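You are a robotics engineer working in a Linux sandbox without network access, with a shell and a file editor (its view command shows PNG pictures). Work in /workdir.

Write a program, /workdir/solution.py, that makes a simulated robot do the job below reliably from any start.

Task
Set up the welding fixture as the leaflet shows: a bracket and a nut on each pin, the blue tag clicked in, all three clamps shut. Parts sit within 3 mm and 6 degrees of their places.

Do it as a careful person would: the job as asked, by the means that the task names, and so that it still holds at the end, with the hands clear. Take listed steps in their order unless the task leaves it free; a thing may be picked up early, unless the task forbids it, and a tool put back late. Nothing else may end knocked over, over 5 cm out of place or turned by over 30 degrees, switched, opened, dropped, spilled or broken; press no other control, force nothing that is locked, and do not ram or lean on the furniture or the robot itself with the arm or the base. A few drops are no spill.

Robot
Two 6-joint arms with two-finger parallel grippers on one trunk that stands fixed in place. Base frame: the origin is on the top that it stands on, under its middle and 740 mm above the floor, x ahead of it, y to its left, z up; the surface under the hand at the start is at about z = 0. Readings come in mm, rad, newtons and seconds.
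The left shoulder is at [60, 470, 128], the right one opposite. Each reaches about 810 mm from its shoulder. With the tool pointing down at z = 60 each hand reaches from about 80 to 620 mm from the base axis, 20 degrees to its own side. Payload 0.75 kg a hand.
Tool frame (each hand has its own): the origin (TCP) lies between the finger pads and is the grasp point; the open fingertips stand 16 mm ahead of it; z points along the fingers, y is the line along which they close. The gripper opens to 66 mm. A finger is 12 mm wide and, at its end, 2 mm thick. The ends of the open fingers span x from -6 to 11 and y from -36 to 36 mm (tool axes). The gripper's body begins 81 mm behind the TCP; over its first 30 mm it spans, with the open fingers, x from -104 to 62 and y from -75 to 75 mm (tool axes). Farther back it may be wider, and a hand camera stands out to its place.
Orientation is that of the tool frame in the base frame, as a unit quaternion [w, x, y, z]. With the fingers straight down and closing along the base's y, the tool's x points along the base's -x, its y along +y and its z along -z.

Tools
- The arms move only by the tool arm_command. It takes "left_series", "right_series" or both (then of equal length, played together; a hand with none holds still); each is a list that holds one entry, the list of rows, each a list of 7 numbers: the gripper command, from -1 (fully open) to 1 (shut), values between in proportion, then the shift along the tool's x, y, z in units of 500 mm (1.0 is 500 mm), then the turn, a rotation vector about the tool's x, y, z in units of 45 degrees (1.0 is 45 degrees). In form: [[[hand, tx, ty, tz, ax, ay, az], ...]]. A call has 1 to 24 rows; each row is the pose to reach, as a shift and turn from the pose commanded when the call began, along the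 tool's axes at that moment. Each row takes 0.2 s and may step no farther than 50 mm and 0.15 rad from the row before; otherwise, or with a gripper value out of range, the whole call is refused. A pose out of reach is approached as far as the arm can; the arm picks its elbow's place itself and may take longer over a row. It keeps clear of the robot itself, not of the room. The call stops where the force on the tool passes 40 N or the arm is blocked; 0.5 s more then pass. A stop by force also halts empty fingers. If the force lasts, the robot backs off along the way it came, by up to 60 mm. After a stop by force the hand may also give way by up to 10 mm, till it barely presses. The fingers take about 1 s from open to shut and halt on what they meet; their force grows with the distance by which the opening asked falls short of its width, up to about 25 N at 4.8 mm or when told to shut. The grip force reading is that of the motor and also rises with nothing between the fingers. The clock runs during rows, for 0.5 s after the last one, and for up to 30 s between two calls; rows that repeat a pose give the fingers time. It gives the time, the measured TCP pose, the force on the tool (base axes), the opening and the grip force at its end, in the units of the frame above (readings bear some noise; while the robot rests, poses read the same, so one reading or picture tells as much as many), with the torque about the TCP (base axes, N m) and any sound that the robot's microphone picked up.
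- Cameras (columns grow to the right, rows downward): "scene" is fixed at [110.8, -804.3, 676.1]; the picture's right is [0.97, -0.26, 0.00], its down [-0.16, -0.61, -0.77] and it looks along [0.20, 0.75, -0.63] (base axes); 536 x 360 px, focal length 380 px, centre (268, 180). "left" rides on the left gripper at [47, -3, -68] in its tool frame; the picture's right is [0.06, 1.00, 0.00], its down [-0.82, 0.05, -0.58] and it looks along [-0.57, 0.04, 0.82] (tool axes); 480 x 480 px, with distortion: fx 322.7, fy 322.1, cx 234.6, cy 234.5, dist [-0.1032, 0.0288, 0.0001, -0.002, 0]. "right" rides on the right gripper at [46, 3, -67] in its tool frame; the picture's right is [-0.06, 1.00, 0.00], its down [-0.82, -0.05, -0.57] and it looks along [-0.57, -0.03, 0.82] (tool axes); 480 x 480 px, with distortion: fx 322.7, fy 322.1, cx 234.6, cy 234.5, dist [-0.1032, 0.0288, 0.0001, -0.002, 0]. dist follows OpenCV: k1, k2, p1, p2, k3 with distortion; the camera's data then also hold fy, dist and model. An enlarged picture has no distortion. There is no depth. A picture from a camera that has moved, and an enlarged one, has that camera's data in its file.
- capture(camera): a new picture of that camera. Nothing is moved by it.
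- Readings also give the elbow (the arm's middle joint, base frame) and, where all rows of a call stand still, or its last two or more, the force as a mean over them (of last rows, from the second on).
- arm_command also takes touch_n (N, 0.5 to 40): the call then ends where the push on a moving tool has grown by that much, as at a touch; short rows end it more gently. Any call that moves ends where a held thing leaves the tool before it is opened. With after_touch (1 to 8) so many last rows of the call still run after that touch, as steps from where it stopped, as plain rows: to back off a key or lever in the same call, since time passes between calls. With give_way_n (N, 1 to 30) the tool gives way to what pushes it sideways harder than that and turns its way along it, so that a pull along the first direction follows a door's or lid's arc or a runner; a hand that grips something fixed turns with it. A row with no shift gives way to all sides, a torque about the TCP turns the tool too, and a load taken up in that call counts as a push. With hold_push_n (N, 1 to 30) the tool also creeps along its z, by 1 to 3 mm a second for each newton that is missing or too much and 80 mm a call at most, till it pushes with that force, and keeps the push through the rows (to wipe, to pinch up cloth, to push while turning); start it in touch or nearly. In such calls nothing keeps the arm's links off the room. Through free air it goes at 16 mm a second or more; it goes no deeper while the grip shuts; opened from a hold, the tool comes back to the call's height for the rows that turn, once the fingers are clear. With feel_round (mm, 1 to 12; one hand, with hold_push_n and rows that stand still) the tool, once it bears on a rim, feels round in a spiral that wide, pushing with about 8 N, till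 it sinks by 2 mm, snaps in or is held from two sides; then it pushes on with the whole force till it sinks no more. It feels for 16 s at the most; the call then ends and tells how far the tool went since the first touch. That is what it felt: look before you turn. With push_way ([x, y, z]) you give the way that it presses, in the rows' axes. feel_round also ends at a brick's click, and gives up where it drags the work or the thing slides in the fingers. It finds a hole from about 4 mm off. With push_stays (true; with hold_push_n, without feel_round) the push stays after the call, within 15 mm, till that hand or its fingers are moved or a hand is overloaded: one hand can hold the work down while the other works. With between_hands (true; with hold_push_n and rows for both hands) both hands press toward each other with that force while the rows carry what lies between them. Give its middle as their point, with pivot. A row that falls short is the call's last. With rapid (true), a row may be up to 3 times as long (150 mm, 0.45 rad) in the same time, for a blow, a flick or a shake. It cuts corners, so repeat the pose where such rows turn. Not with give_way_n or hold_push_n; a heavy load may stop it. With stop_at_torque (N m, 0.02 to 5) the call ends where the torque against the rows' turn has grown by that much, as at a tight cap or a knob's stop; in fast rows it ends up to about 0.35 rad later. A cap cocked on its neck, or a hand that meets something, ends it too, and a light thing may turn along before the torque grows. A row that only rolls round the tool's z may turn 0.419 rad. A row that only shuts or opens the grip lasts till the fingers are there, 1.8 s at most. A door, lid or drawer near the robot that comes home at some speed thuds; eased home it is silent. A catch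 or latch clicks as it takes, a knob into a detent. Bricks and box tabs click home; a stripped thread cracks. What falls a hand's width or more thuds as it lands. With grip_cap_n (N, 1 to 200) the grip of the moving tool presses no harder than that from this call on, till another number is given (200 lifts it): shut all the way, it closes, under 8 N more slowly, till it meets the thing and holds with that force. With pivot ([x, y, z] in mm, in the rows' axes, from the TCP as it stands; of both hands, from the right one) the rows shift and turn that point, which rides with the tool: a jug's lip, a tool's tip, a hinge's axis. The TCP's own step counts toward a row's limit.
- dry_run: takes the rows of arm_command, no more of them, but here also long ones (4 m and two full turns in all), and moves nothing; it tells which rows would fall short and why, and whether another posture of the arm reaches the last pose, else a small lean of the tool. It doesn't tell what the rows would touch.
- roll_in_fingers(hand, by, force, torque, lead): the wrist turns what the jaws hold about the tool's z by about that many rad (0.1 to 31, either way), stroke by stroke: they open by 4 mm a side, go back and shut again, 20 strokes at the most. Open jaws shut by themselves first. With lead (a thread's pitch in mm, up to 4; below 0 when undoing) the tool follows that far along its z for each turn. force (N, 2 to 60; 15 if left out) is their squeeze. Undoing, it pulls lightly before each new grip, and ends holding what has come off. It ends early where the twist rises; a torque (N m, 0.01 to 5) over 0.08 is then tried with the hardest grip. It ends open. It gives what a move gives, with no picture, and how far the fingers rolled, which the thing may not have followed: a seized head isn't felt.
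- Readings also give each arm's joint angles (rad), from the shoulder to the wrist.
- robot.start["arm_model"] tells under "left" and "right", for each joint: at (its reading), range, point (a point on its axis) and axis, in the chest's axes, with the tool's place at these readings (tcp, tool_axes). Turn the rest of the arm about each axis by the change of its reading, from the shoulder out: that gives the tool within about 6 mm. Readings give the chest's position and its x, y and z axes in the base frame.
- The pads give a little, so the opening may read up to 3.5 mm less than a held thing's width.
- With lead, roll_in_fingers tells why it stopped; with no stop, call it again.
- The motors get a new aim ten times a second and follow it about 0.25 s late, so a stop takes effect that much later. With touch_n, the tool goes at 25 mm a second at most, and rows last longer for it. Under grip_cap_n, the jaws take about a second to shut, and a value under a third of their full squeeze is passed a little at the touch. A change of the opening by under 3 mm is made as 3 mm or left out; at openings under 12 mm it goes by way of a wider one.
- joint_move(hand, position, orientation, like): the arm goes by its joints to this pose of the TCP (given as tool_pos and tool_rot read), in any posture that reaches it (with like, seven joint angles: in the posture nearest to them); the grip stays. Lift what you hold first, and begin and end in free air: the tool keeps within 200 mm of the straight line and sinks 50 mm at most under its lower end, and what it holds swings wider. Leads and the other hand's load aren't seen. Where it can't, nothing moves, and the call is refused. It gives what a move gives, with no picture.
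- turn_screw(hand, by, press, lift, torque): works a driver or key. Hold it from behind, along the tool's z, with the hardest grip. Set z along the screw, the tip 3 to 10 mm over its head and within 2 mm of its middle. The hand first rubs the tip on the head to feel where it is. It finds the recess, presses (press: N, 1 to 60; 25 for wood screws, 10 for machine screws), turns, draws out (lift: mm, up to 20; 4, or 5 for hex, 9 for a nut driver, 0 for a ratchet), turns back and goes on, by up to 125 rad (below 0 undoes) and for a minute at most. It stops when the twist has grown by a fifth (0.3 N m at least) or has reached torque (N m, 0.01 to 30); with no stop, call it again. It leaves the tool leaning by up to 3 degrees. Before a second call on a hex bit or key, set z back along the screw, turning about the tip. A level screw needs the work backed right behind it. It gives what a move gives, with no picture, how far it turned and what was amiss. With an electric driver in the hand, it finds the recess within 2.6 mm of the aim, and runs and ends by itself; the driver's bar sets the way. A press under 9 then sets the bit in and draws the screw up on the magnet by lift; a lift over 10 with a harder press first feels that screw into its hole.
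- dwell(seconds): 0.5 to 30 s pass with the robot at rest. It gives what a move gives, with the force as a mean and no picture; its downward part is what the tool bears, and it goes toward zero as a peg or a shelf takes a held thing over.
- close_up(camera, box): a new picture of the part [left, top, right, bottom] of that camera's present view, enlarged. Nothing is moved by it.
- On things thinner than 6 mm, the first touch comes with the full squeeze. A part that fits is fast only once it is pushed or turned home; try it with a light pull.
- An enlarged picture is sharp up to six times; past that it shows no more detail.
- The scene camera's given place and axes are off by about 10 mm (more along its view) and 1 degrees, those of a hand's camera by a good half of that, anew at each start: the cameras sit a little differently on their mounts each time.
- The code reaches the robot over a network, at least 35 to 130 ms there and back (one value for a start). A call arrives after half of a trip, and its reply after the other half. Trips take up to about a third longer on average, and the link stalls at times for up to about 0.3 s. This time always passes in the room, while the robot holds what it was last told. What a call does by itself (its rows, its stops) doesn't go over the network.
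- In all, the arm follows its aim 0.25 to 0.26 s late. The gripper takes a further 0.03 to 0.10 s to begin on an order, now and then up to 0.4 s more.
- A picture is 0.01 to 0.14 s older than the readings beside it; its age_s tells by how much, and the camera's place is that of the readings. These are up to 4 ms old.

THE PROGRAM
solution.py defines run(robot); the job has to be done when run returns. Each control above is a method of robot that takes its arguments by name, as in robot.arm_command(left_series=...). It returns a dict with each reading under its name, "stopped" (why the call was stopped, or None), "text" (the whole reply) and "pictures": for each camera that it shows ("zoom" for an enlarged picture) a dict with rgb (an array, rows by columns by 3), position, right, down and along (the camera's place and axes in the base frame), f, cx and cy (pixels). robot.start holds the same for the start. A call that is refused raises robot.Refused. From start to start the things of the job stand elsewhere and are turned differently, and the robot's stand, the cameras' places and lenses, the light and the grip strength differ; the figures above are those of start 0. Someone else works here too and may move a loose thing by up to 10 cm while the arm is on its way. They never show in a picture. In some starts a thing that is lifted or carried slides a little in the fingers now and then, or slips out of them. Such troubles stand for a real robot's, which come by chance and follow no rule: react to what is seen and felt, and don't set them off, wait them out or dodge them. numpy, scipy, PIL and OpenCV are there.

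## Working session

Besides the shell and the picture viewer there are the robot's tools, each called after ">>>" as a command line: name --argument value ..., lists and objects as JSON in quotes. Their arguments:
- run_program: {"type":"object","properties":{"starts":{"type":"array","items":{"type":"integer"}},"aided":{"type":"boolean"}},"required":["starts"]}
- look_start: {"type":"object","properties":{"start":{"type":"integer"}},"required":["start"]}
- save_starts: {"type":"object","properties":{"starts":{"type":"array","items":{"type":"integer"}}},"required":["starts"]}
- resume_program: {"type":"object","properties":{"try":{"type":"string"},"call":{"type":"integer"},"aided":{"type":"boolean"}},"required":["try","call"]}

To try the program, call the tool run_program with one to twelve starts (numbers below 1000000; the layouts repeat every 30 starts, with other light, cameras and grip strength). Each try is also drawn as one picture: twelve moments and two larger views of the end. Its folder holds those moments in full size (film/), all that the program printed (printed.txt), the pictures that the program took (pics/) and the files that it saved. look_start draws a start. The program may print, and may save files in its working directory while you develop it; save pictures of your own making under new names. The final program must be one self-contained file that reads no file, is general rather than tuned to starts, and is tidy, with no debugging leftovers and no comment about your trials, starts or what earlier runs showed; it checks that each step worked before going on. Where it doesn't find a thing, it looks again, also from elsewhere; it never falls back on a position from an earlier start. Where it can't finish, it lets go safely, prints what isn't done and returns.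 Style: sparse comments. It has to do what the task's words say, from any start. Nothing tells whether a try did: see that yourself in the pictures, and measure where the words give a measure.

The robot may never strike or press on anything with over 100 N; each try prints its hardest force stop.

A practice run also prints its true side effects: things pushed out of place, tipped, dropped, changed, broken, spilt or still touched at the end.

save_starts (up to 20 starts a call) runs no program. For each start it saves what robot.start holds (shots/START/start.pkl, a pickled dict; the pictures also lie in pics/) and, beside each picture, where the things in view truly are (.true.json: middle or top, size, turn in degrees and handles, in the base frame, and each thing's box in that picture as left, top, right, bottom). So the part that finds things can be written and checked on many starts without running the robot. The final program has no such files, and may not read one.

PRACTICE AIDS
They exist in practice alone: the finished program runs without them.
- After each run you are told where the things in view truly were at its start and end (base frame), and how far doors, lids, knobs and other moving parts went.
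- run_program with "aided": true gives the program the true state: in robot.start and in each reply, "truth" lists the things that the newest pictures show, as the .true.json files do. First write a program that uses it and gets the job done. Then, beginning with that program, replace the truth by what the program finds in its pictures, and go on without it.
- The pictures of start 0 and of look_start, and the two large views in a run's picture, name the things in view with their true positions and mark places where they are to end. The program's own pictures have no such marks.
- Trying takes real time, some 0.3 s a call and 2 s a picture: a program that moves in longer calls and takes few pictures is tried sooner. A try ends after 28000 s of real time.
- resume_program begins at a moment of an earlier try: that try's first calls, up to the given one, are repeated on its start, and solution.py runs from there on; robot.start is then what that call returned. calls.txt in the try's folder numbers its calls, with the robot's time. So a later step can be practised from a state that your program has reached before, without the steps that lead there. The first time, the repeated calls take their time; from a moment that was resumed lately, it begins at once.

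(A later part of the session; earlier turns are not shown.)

View /workdir/v/a.png

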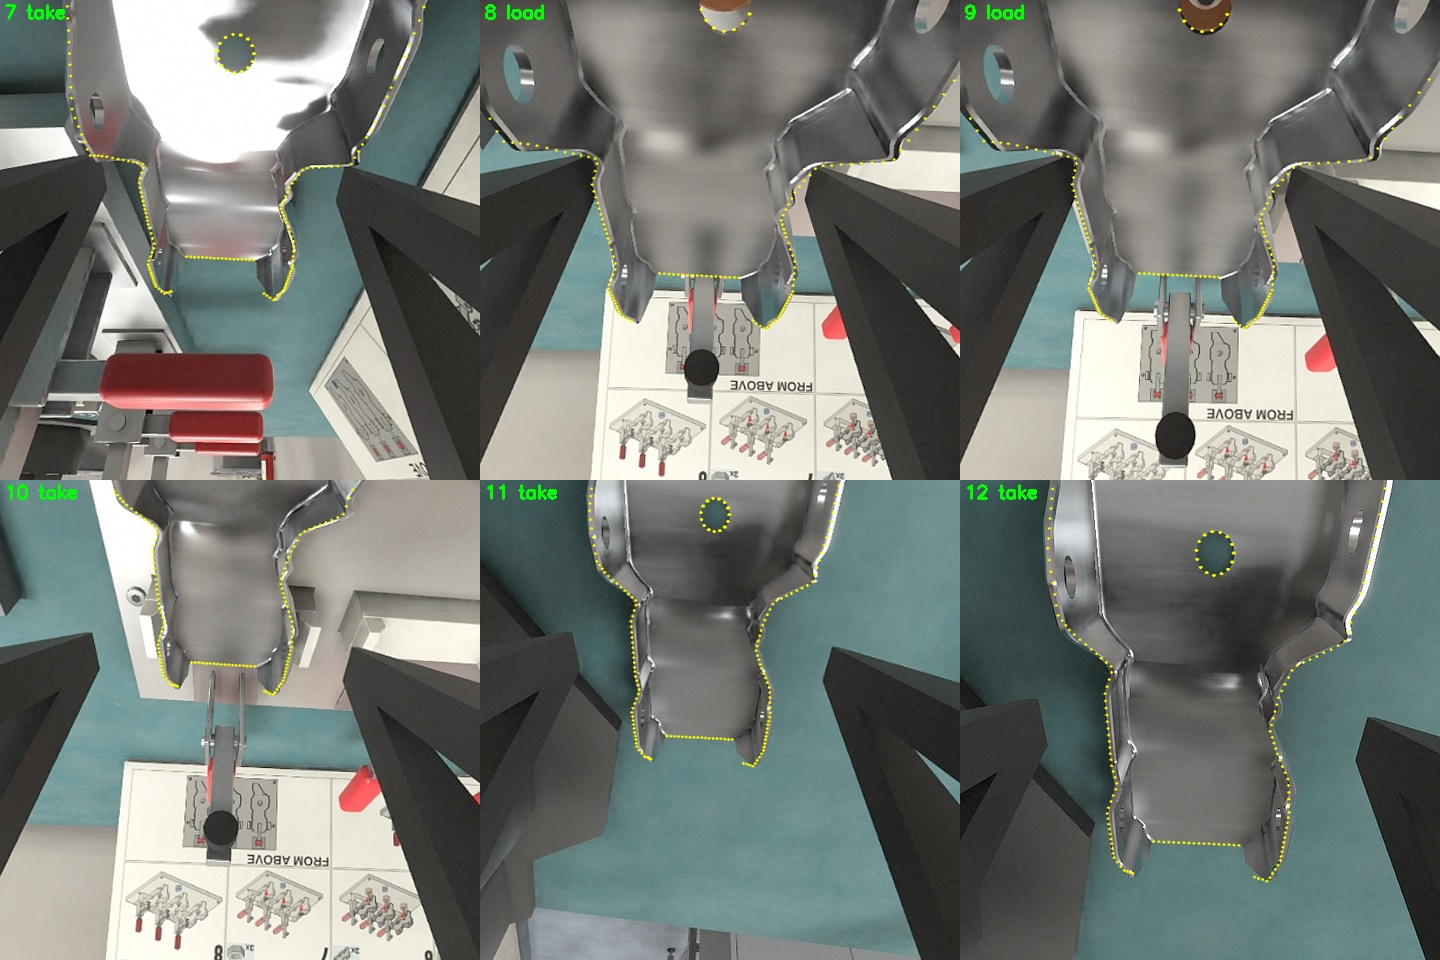

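```bash
cd /workdir; ls; wc -l src/*.py; cat src/a_geometry.py src/b_shapes.py
```

```text
dev
pics
runs
shots
solution.py
src
start0
v
  125 src/a_geometry.py
  234 src/b_shapes.py
  303 src/c_vision.py
  187 src/d_arm.py
  190 src/e_cell.py
  106 src/f_search.py
  106 src/g_plan.py
  260 src/h_job.py
 1511 total
"""Sets up the welding fixture: tag, electrodes, pins, rest blocks, brackets, nuts, clamps.

Lengths are in mm, angles in rad, poses are 4 x 4 matrices. The working frame lies on the
table under the plate's middle pocket, with x toward the clamps and z up.
"""
import copy
import functools
import itertools
import math

import cv2
import numpy as np
from scipy.spatial import ConvexHull
from scipy.spatial.transform import Rotation


class Failed(Exception):
    """A step did not work."""


# ---------------------------------------------------------------- poses

def shift(x=0.0, y=0.0, z=0.0):
    return np.array([[1, 0, 0, x], [0, 1, 0, y], [0, 0, 1, z], [0, 0, 0, 1.0]])


def rx(a):
    c, s = math.cos(a), math.sin(a)
    return np.array([[1, 0, 0, 0], [0, c, -s, 0], [0, s, c, 0], [0, 0, 0, 1]])


def ry(a):
    c, s = math.cos(a), math.sin(a)
    return np.array([[c, 0, s, 0], [0, 1, 0, 0], [-s, 0, c, 0], [0, 0, 0, 1]])


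def rz(a):
    c, s = math.cos(a), math.sin(a)
    return np.array([[c, -s, 0, 0], [s, c, 0, 0], [0, 0, 1, 0], [0, 0, 0, 1]])


def inv(pose):
    out = np.eye(4)
    out[:3, :3] = pose[:3, :3].T
    out[:3, 3] = -out[:3, :3] @ pose[:3, 3]
    return out


def from_vector(v):
    out = shift(*v[:3])
    out[:3, :3] = cv2.Rodrigues(np.array(v[3:], float))[0]
    return out


def to_vector(pose):
    return np.r_[pose[:3, 3], Rotation.from_matrix(pose[:3, :3]).as_rotvec()]


def apply(pose, points):
    return np.asarray(points) @ pose[:3, :3].T + pose[:3, 3]


def norm(v):
    return np.linalg.norm(v, axis=-1)


def apart(a, b):
    return norm(a[:2, 3] - b[:2, 3])


def heading(pose):
    return math.atan2(pose[1, 0], pose[0, 0])


def pointing_down(yaw=0.0, pitch=0.0, roll=0.0):
    """Tool axes; a positive pitch swings the fingers toward the heading yaw."""
    return rz(yaw) @ ry(-pitch) @ rx(roll) @ np.diag([-1.0, 1, -1, 1])


# ---------------------------------------------------------------- arm kinematics, from the shoulder

ELBOW, FOREARM, HAND = np.array([59.55, 0, 300]), 300.0, 199.7
UPPER_ARM, ELBOW_BEND = norm(ELBOW), math.atan2(ELBOW[0], ELBOW[2])
LOWEST = np.array([-2.9, -1.7, 0.50, -2.9, 0.30, -2.95])
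HIGHEST = np.array([2.9, 1.18, 3.02, 2.9, 2.14, 2.95])
MASSES = ((0, 0.79, (20.7, 0, 226)), (1, 0.73, (187, 0, 0)), (2, 0.115, (47, 0, 10)), (3, 0.84, (108, 0, 18)))


def links(q):
    upper = rz(q[0]) @ ry(q[1])
    fore = upper @ shift(*ELBOW) @ ry(q[2] - math.pi / 2)
    wrist = fore @ rx(q[3]) @ shift(FOREARM) @ ry(q[4])
    return upper, fore, wrist, wrist @ rx(q[5])


def forward(q):
    return links(q)[3] @ shift(HAND) @ ry(math.pi / 2)


def inverse(pose):
    wrist = pose[:3, 3] - HAND * pose[:3, 2]
    out = math.hypot(wrist[0], wrist[1])
    span = math.hypot(out, wrist[2])
    if not 20 < span < UPPER_ARM + FOREARM:
        return None
    at_shoulder = math.acos((UPPER_ARM ** 2 + span ** 2 - FOREARM ** 2) / (2 * UPPER_ARM * span))
    at_elbow = math.acos((UPPER_ARM ** 2 + FOREARM ** 2 - span ** 2) / (2 * UPPER_ARM * FOREARM))
    q = [math.atan2(wrist[1], wrist[0]), math.atan2(out, wrist[2]) - at_shoulder - ELBOW_BEND,
         math.pi - at_elbow + ELBOW_BEND]
    w = (rz(q[0]) @ ry(q[1] + q[2] - math.pi / 2)).T @ pose @ ry(-math.pi / 2)
    return np.array(q + [math.atan2(w[1, 0], -w[2, 0]), math.acos(np.clip(w[0, 0], -1, 1)),
                         math.atan2(w[0, 1], w[0, 2])])


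def weight_torques(q):
    """Torque of the arm's own weight (N m) at the shoulder and the elbow."""
    frames = links(q)
    outward = np.array([math.cos(q[0]), math.sin(q[0]), 0])
    torques = np.zeros(6)
    for link, mass, centre in MASSES:
        for joint in (1, 2)[:link + 1]:
            torques[joint] += 0.00981 * mass * (apply(frames[link], centre) - frames[joint - 1][:3, 3]) @ outward
    return torques


# ---------------------------------------------------------------- shapes

ROOMY = 20.0


def box(x0, x1, y0, y1, z0, z1):
    return list(itertools.product((x0, x1), (y0, y1), (z0, z1)))


def ring(radius, z, x=0.0, y=0.0, sides=48):
    a = np.linspace(0, 2 * math.pi, sides + 1)
    return np.c_[x + radius * np.cos(a), y + radius * np.sin(a), np.full(sides + 1, z)]


def drum(radius, z0, z1, top_radius=None, sides=16):
    return np.r_[ring(radius, z0, sides=sides), ring(top_radius or radius, z1, sides=sides)]


def frame(x0, x1, y0, y1, z):
    return [(x0, y0, z), (x1, y0, z), (x1, y1, z), (x0, y1, z), (x0, y0, z)]


def sample_line(line, step):
    line = np.array(line, float)
    along = np.r_[0, np.cumsum(norm(np.diff(line, axis=0)))]
    count = max(1, round(along[-1] / step))
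    at = (np.arange(count) + 0.5) * along[-1] / count
    i = np.searchsorted(along, at) - 1
    tangents = (line[i + 1] - line[i]) / (along[i + 1] - along[i])[:, None]
    return line[i] + tangents * (at - along[i])[:, None], tangents


class Shape:
    """Convex pieces, and the edges that a camera sees of them.

    rims are edges of recesses, seen well only from across; barrels (r0, z0, r1, z1) add outlines.
    """

    def __init__(self, pieces, lines=(), rims=(), barrels=(), step=2.0, slack=0.25):
        self.pieces = [np.array(piece, float) for piece in pieces]
        self.hulls = [ConvexHull(piece) for piece in self.pieces]
        planes = [np.unique(hull.equations.round(4) + 0.0, axis=0) for hull in self.hulls]
        self.planes = np.concatenate(planes)
        self.starts = np.cumsum([0] + [len(p) for p in planes[:-1]])
        corners = np.concatenate(self.pieces)
        self.low, self.high = corners.min(0), corners.max(0)
        self.centre, self.radius = (self.low + self.high) / 2, norm(self.high - self.low) / 2
        self.barrels, self.step, self.slack = barrels, step, slack
        self.lines = [sample_line(line, step) for line in lines]
        self.rims = [sample_line(rim, step / 2) for rim in rims]

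    def cloud(self, step):
        """Points on the surface, closer together along its sharp edges."""
        faces, creases = [], []
        for hull in self.hulls:
            for corners, normal, neighbours in zip(hull.points[hull.simplices], hull.equations[:, :3], hull.neighbors):
                n = math.ceil(2 * norm(corners - np.roll(corners, 1, 0)).max() / step)
                mix = np.array([(i, j, n - i - j) for i in range(n + 1) for j in range(n + 1 - i)])
                sharp = ((mix == 0) & (hull.equations[neighbours, :3] @ normal < 0.8)).any(1)
                faces.append(mix @ corners / n)
                creases.append(faces[-1][sharp])
        corners = np.concatenate([hull.points[hull.vertices] for hull in self.hulls])
        return np.r_[thin_out(corners, step / 4), thin_out(np.concatenate(creases), step / 2), thin_out(np.concatenate(faces), step)]

    def edges(self, eye):
        parts = list(self.lines)
        for points, tangents in self.rims:
            sight = eye - points
            across = (np.cross([0, 0, 1], tangents) * sight).sum(1) > 0.08 * norm(sight)
            parts.append((points[across], tangents[across]))
        for r0, z0, r1, z1 in self.barrels:
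            grazing = (r0 + (r1 - r0) * (eye[2] - z0) / (z1 - z0)) / norm(eye[:2])
            for side in (-1, 1) if abs(grazing) < 0.7 else ():
                turn = rz(math.atan2(eye[1], eye[0]) + side * math.acos(grazing))
                parts.append(sample_line(apply(turn, [(r0, 0, z0), (r1, 0, z1)]), self.step))
        return [np.concatenate(column) for column in zip(*parts)]


def thin_out(points, step):
    return points[np.unique(np.round(points / step), axis=0, return_index=True)[1]]


class Thing:
    """A shape at a pose; depth is how far it has to rise to come free, stock are the parts that stand in it."""

    def __init__(self, shape, pose, kind=None):
        self.shape, self.pose, self.kind = shape, pose, kind
        self.depth, self.stock = 0.0, []

    def move(self, pose):
        for part in self.stock:
            part.pose = pose @ inv(self.pose) @ part.pose
        self.pose = pose

    @property
    def corners(self):
        return apply(self.pose, np.concatenate(self.shape.pieces))

    def gap(self, points, needed=0.0):
        """Least room that the points have beyond what they need, never overstated and ROOMY at most."""
        shape, local = self.shape, apply(inv(self.pose), points)
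        needed = np.broadcast_to(needed, len(local))
        near = np.maximum(shape.low - local, local - shape.high).max(1) < needed + ROOMY
        if not near.any():
            return ROOMY
        over = local[near] @ shape.planes[:, :3].T + shape.planes[:, 3]
        return min(ROOMY, (np.maximum.reduceat(over, shape.starts, axis=1).min(1) - needed[near]).min())

    def hides(self, points, eye, grown=0.0):
        """Whether the line of sight to each point passes through this thing."""
        shape, back = self.shape, inv(self.pose)
        local, eye = apply(back, points), apply(back, eye)
        sight = local - eye
        nearest = np.clip(sight @ (shape.centre - eye) / (sight ** 2).sum(1), 0, 1)
        near = norm(eye + sight * nearest[:, None] - shape.centre) < shape.radius + 2 * abs(grown)
        out = np.zeros(len(local), bool)
        if near.any():
            a = local[near] @ shape.planes[:, :3].T + shape.planes[:, 3] - grown
            b = shape.planes[:, :3] @ eye + shape.planes[:, 3] - grown
            cross = a / np.where(a == b, 1, a - b)
            enter = np.maximum.reduceat(np.where(a > 0, np.where(b > 0, 2, cross), 0), shape.starts, axis=1)
            leave = np.minimum.reduceat(np.where((a <= 0) & (b > 0), cross, 1), shape.starts, axis=1)
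            out[near] = (enter < leave).any(1)
        return out


def bracket_shape():
    # Along each wall: x, y of its outer face and its height; the hole is the origin.
    walls = (((-94.5, 23, 23), (-89, 25.5, 27), (-84.5, 28.5, 26.5), (-65.5, 29, 27), (-58, 26, 24), (-54.5, 28.5, 18.5),
              (-33, 28.5, 18.5), (-26, 26, 17.5), (-15.5, 32.5, 27.5), (-11, 33, 33), (0.5, 33, 33.5), (15, 33, 21.5),
              (23, 27.5, 22), (33, 24.5, 20.5), (40, 25, 22.5), (45.5, 30.5, 24.5), (61, 29.5, 24.5), (68, 29, 15.5)),
             ((-95, -20, 21.5), (-92, -24.5, 26.5), (-83, -27.5, 26), (-63, -27, 26.5), (-54.5, -26, 22),
              (-48.5, -22.5, 18), (-40.5, -19, 18.5), (-30.5, -20, 18.5), (-22.5, -22.5, 19), (-14, -31.5, 27),
              (1, -33, 27), (19.5, -32.5, 26.5), (25.5, -31, 26), (36.5, -12.5, 7.5), (68, 7, 4)))
    pieces, lines = [], [[(-97.5, -16.5, 2), (-97.5, 19, 2)], [(69, 9, 2), (68, 27.5, 2)]]
    for wall, inward in zip(walls, (-2, 2)):
        lines.append(np.array(wall) + (0, inward / 2, 0))
        for ends in zip(wall, wall[1:]):
            pieces.append([(x, y + dy, z) for x, y, top in ends for dy in (0, inward) for z in (0, top)])
    for cuts in ((-97, -88, -62, -40), (-40, -28), (-28, -15, 14, 28), (28, 36), (36, 45, 68)):
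        pieces.append([(x, np.interp(x, *np.array(wall).T[:2]), z) for x in cuts for wall in walls for z in (0, 2)])
    return Shape(pieces, lines + [ring(4.8, 2)] * 3, slack=0.6)


def block_shape():
    ear = ((31, 29.5), (31, 35.5), (34.5, 42), (39.5, 42), (39.5, 0))
    pieces, lines = [box(-39.5, 39.5, -12, 12, 0, 29.5)], [frame(-39.5, 39.5, -12, 12, 0)]
    for side in (-1, 1):
        pieces.append([(side * x, y, z) for x, z in ear for y in (-12, 12)])
        lines += [[(side * x, -12, z), (side * x, 12, z)] for x, z in ear[:4]]
        lines += [[(0, y, 29.5)] + [(side * x, y, z) for x, z in ear] for y in (-12, 12)]
    return Shape(pieces, lines, slack=0.35)


def finger_shape(side):
    sections = ((16, -2.3, 8, 2), (0, -7, 12.5, 9), (-45, -25, 26, 25), (-72, -20, 24, 25))
    rings = [box(x0, x1, 0, side * thick, z, z) for z, x0, x1, thick in sections]
    return Shape([a + b for a, b in zip(rings, rings[1:])])


STATIONS = (-100.0, 0.0, 100.0)
TOP, POCKET_FLOOR, TAG_FLOOR, SLOT_FLOOR = 18.0, 8.0, 9.0, 8.0
TAG_PLACE, SLOT_X = (-62.0, -50.0), 74.6
PIVOT_X, PIVOT_Z = 132.0, 66.0
HOLDER_TOP, HOLDER_ROW = 20.0, (-60, 0, 60)

PLATE = Shape([box(-85, 155, -160, 160, 0, TOP)], [frame(-85, 155, -160, 160, TOP)],
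              [ring(12.8, TOP, *TAG_PLACE)] + [ring(15.8, TOP, 0, y) for y in STATIONS]
              + [frame(SLOT_X - 12.6, SLOT_X + 12.6, y - 40.2, y + 40.2, TOP) for y in STATIONS], step=6)
CLAMP_FOOT = Shape([box(-17, 17, -22, 22, TOP, TOP + 3), box(-12, 12, -11, 11, TOP, 74)])
# About the pivot, as it stands when open: arm, pad, bolt and stem, and the handle.
LEVER_ARM = Shape([box(-5, 5, -5, 5, 0, 67), apply(shift(z=58) @ ry(math.pi / 2), drum(7, -24.5, -15.5)),
                   box(-16, 11, -3, 3, 55, 61), box(0, 25, -4, 4, -4, 4)])
HANDLE = Shape([box(25, 77, -6.5, 6.5, -6.5, 6.5)])
LEVER = Shape(LEVER_ARM.pieces + HANDLE.pieces, [frame(26, 76, -6, 6, 6), frame(26, 76, -6, 6, -6)], slack=0.8)
LEAFLET = Shape([[(x, y, z) for x, z in ((0, 0), (193, 0), (193, 265)) for y in (-210, 210)]],
                [[(0, -210, 2), (191, -210, 265), (191, 210, 265), (0, 210, 2), (0, -210, 2)]], step=8)
MAST = Shape([drum(50, 0, 120), drum(28, 120, 900)])
MAST_ZONE = Shape([drum(50, 0, 900), box(-400, 0, -50, 50, 0, 900)])
CLUTTER = Shape([box(-900, 900, -900, 900, 0, 36)])
ARM_FOOT = Shape([drum(108, 0, 30), drum(72, 30, 160)])
HOLDER = Shape([box(-34, 34, -85, 85, 0, HOLDER_TOP)],
               [frame(-34, 34, -85, 85, HOLDER_TOP), frame(-34, 34, -85, 85, 0)], step=4)
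TAG = Shape([np.r_[drum(12, 0, 23.8), ring(10.8, 25, sides=16)]], [ring(12, 23.8), ring(12, 0)],
            barrels=[(12, 0, 12, 23.8)], step=1.5)
ELECTRODE = Shape([np.r_[drum(15, 0, 28.8), ring(13.8, 30, sides=16)]], [ring(15, 28.8), ring(7.3, 30), ring(15, 0)],
                  barrels=[(15, 0, 15, 28.8)], step=1.5)
PIN = Shape([drum(6, 0, 29), drum(4.4, 29, 47), drum(4.4, 47, 53, 2)], [ring(6, 0.7), ring(6, 29), ring(2, 53)],
            [ring(4.4, 47)], [(6, 1, 6, 29), (4.4, 29, 4.4, 47), (4.4, 47, 2, 53)], step=1)
NUT = Shape([drum(9.8, 0, 8, sides=6)], [ring(9.8, 8, sides=6), ring(4.8, 8), ring(9.8, 0, sides=6)], step=1)
BLOCK = block_shape()
BRACKET = bracket_shape()


class Kind:
    """A sort of part: its look, the turn after which it repeats (0 if round) and how it is held.

    The fingers close along its y to width and lean by lean at most; a hold is x, y and the height of their tips.
    """

    def __init__(self, name, shape, colour, period, width, holds=(), top=0.0, lean=0.0):
        self.name, self.shape, self.colour, self.period, self.width = name, shape, colour, period, width
        self.play = 0.06 if name == "bracket" else 0.01 if period else 1e-4
        self.cloud = shape.cloud(12)
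        self.rests = [np.eye(4)]
        self.spins = [rz(a) for a in np.arange(0, 6.28, period or math.pi / 12)]
        self.grasps = []
        for (x, y, low), pitch in itertools.product(holds, (pitch for pitch in LEANS if abs(pitch) <= lean)):
            depth = (top - low) / 2
            height = low + depth * math.cos(pitch) + 5 * abs(math.sin(pitch))
            self.grasps += [shift(x, y, height) @ pointing_down(yaw, pitch) @ shift(-3, 0, depth - 16)
                            for yaw in (0, math.pi)[:1 + (len(self.spins) == 1)]]


LEANS = (0, 0.15, -0.15, 0.3, -0.3, 0.42, -0.42, 0.5, -0.5, 0.62, -0.62, 0.8, -0.8)
KINDS = {kind.name: kind for kind in (
    Kind("tag", TAG, "blue", 0, 24, [(0, 0, 13.5)], 25, 0.8),
    Kind("electrode", ELECTRODE, "copper", 0, 30, [(0, 0, 14)], 30, 0.8),
    Kind("pin", PIN, "any", 0, 8.8, [(0, 0, 32)], 46, 0.8),
    Kind("block", BLOCK, "white", math.pi, 24, [(x, 0, 14) for x in (0, -6, 6, -12, 12)], 29.5, 0.8),
    Kind("bracket", BRACKET, "any", 2 * math.pi, 57, [(-30, 2, 5), (-34, 2, 8), (-40, 2, 8), (-50, 2, 8)], 18, 0.42),
    Kind("nut", NUT, "any", math.pi / 3, 17, [(0, 0, 1.8)], 8, 0.45),
    Kind("holder", HOLDER, "any", math.pi, 68),
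    Kind("button", TAG, "blue", 0, 0, [(0, 0, 26)], 26, 0.45),
    Kind("handle", HANDLE, "red", 2 * math.pi, 13))}

FINGERS = {side: finger_shape(side) for side in (-1, 1)}
FINGER_CLOUDS = {side: finger.cloud(11) for side, finger in FINGERS.items()}
HOUSING = [(x, y, z) for x, z in ((-110, -117), (-68, -133), (-60, -108), (-98, -91)) for y in (-23, 23)]
BACK_PLATE = box(-19, 19, -75, 75, -98, -90) + box(-31, 31, -24, 24, -98, -90)
BODY_CLOUD = Shape([box(-18, 18, -75, 75, -90, -72), BACK_PLATE, box(-38, 14, -23, 23, -130, -83),
                    drum(38, -215, -130), box(-66, -38, -14, 14, -128, -106), HOUSING,
                    box(18, 58, -9, 9, -90, -69)]).cloud(16)
```

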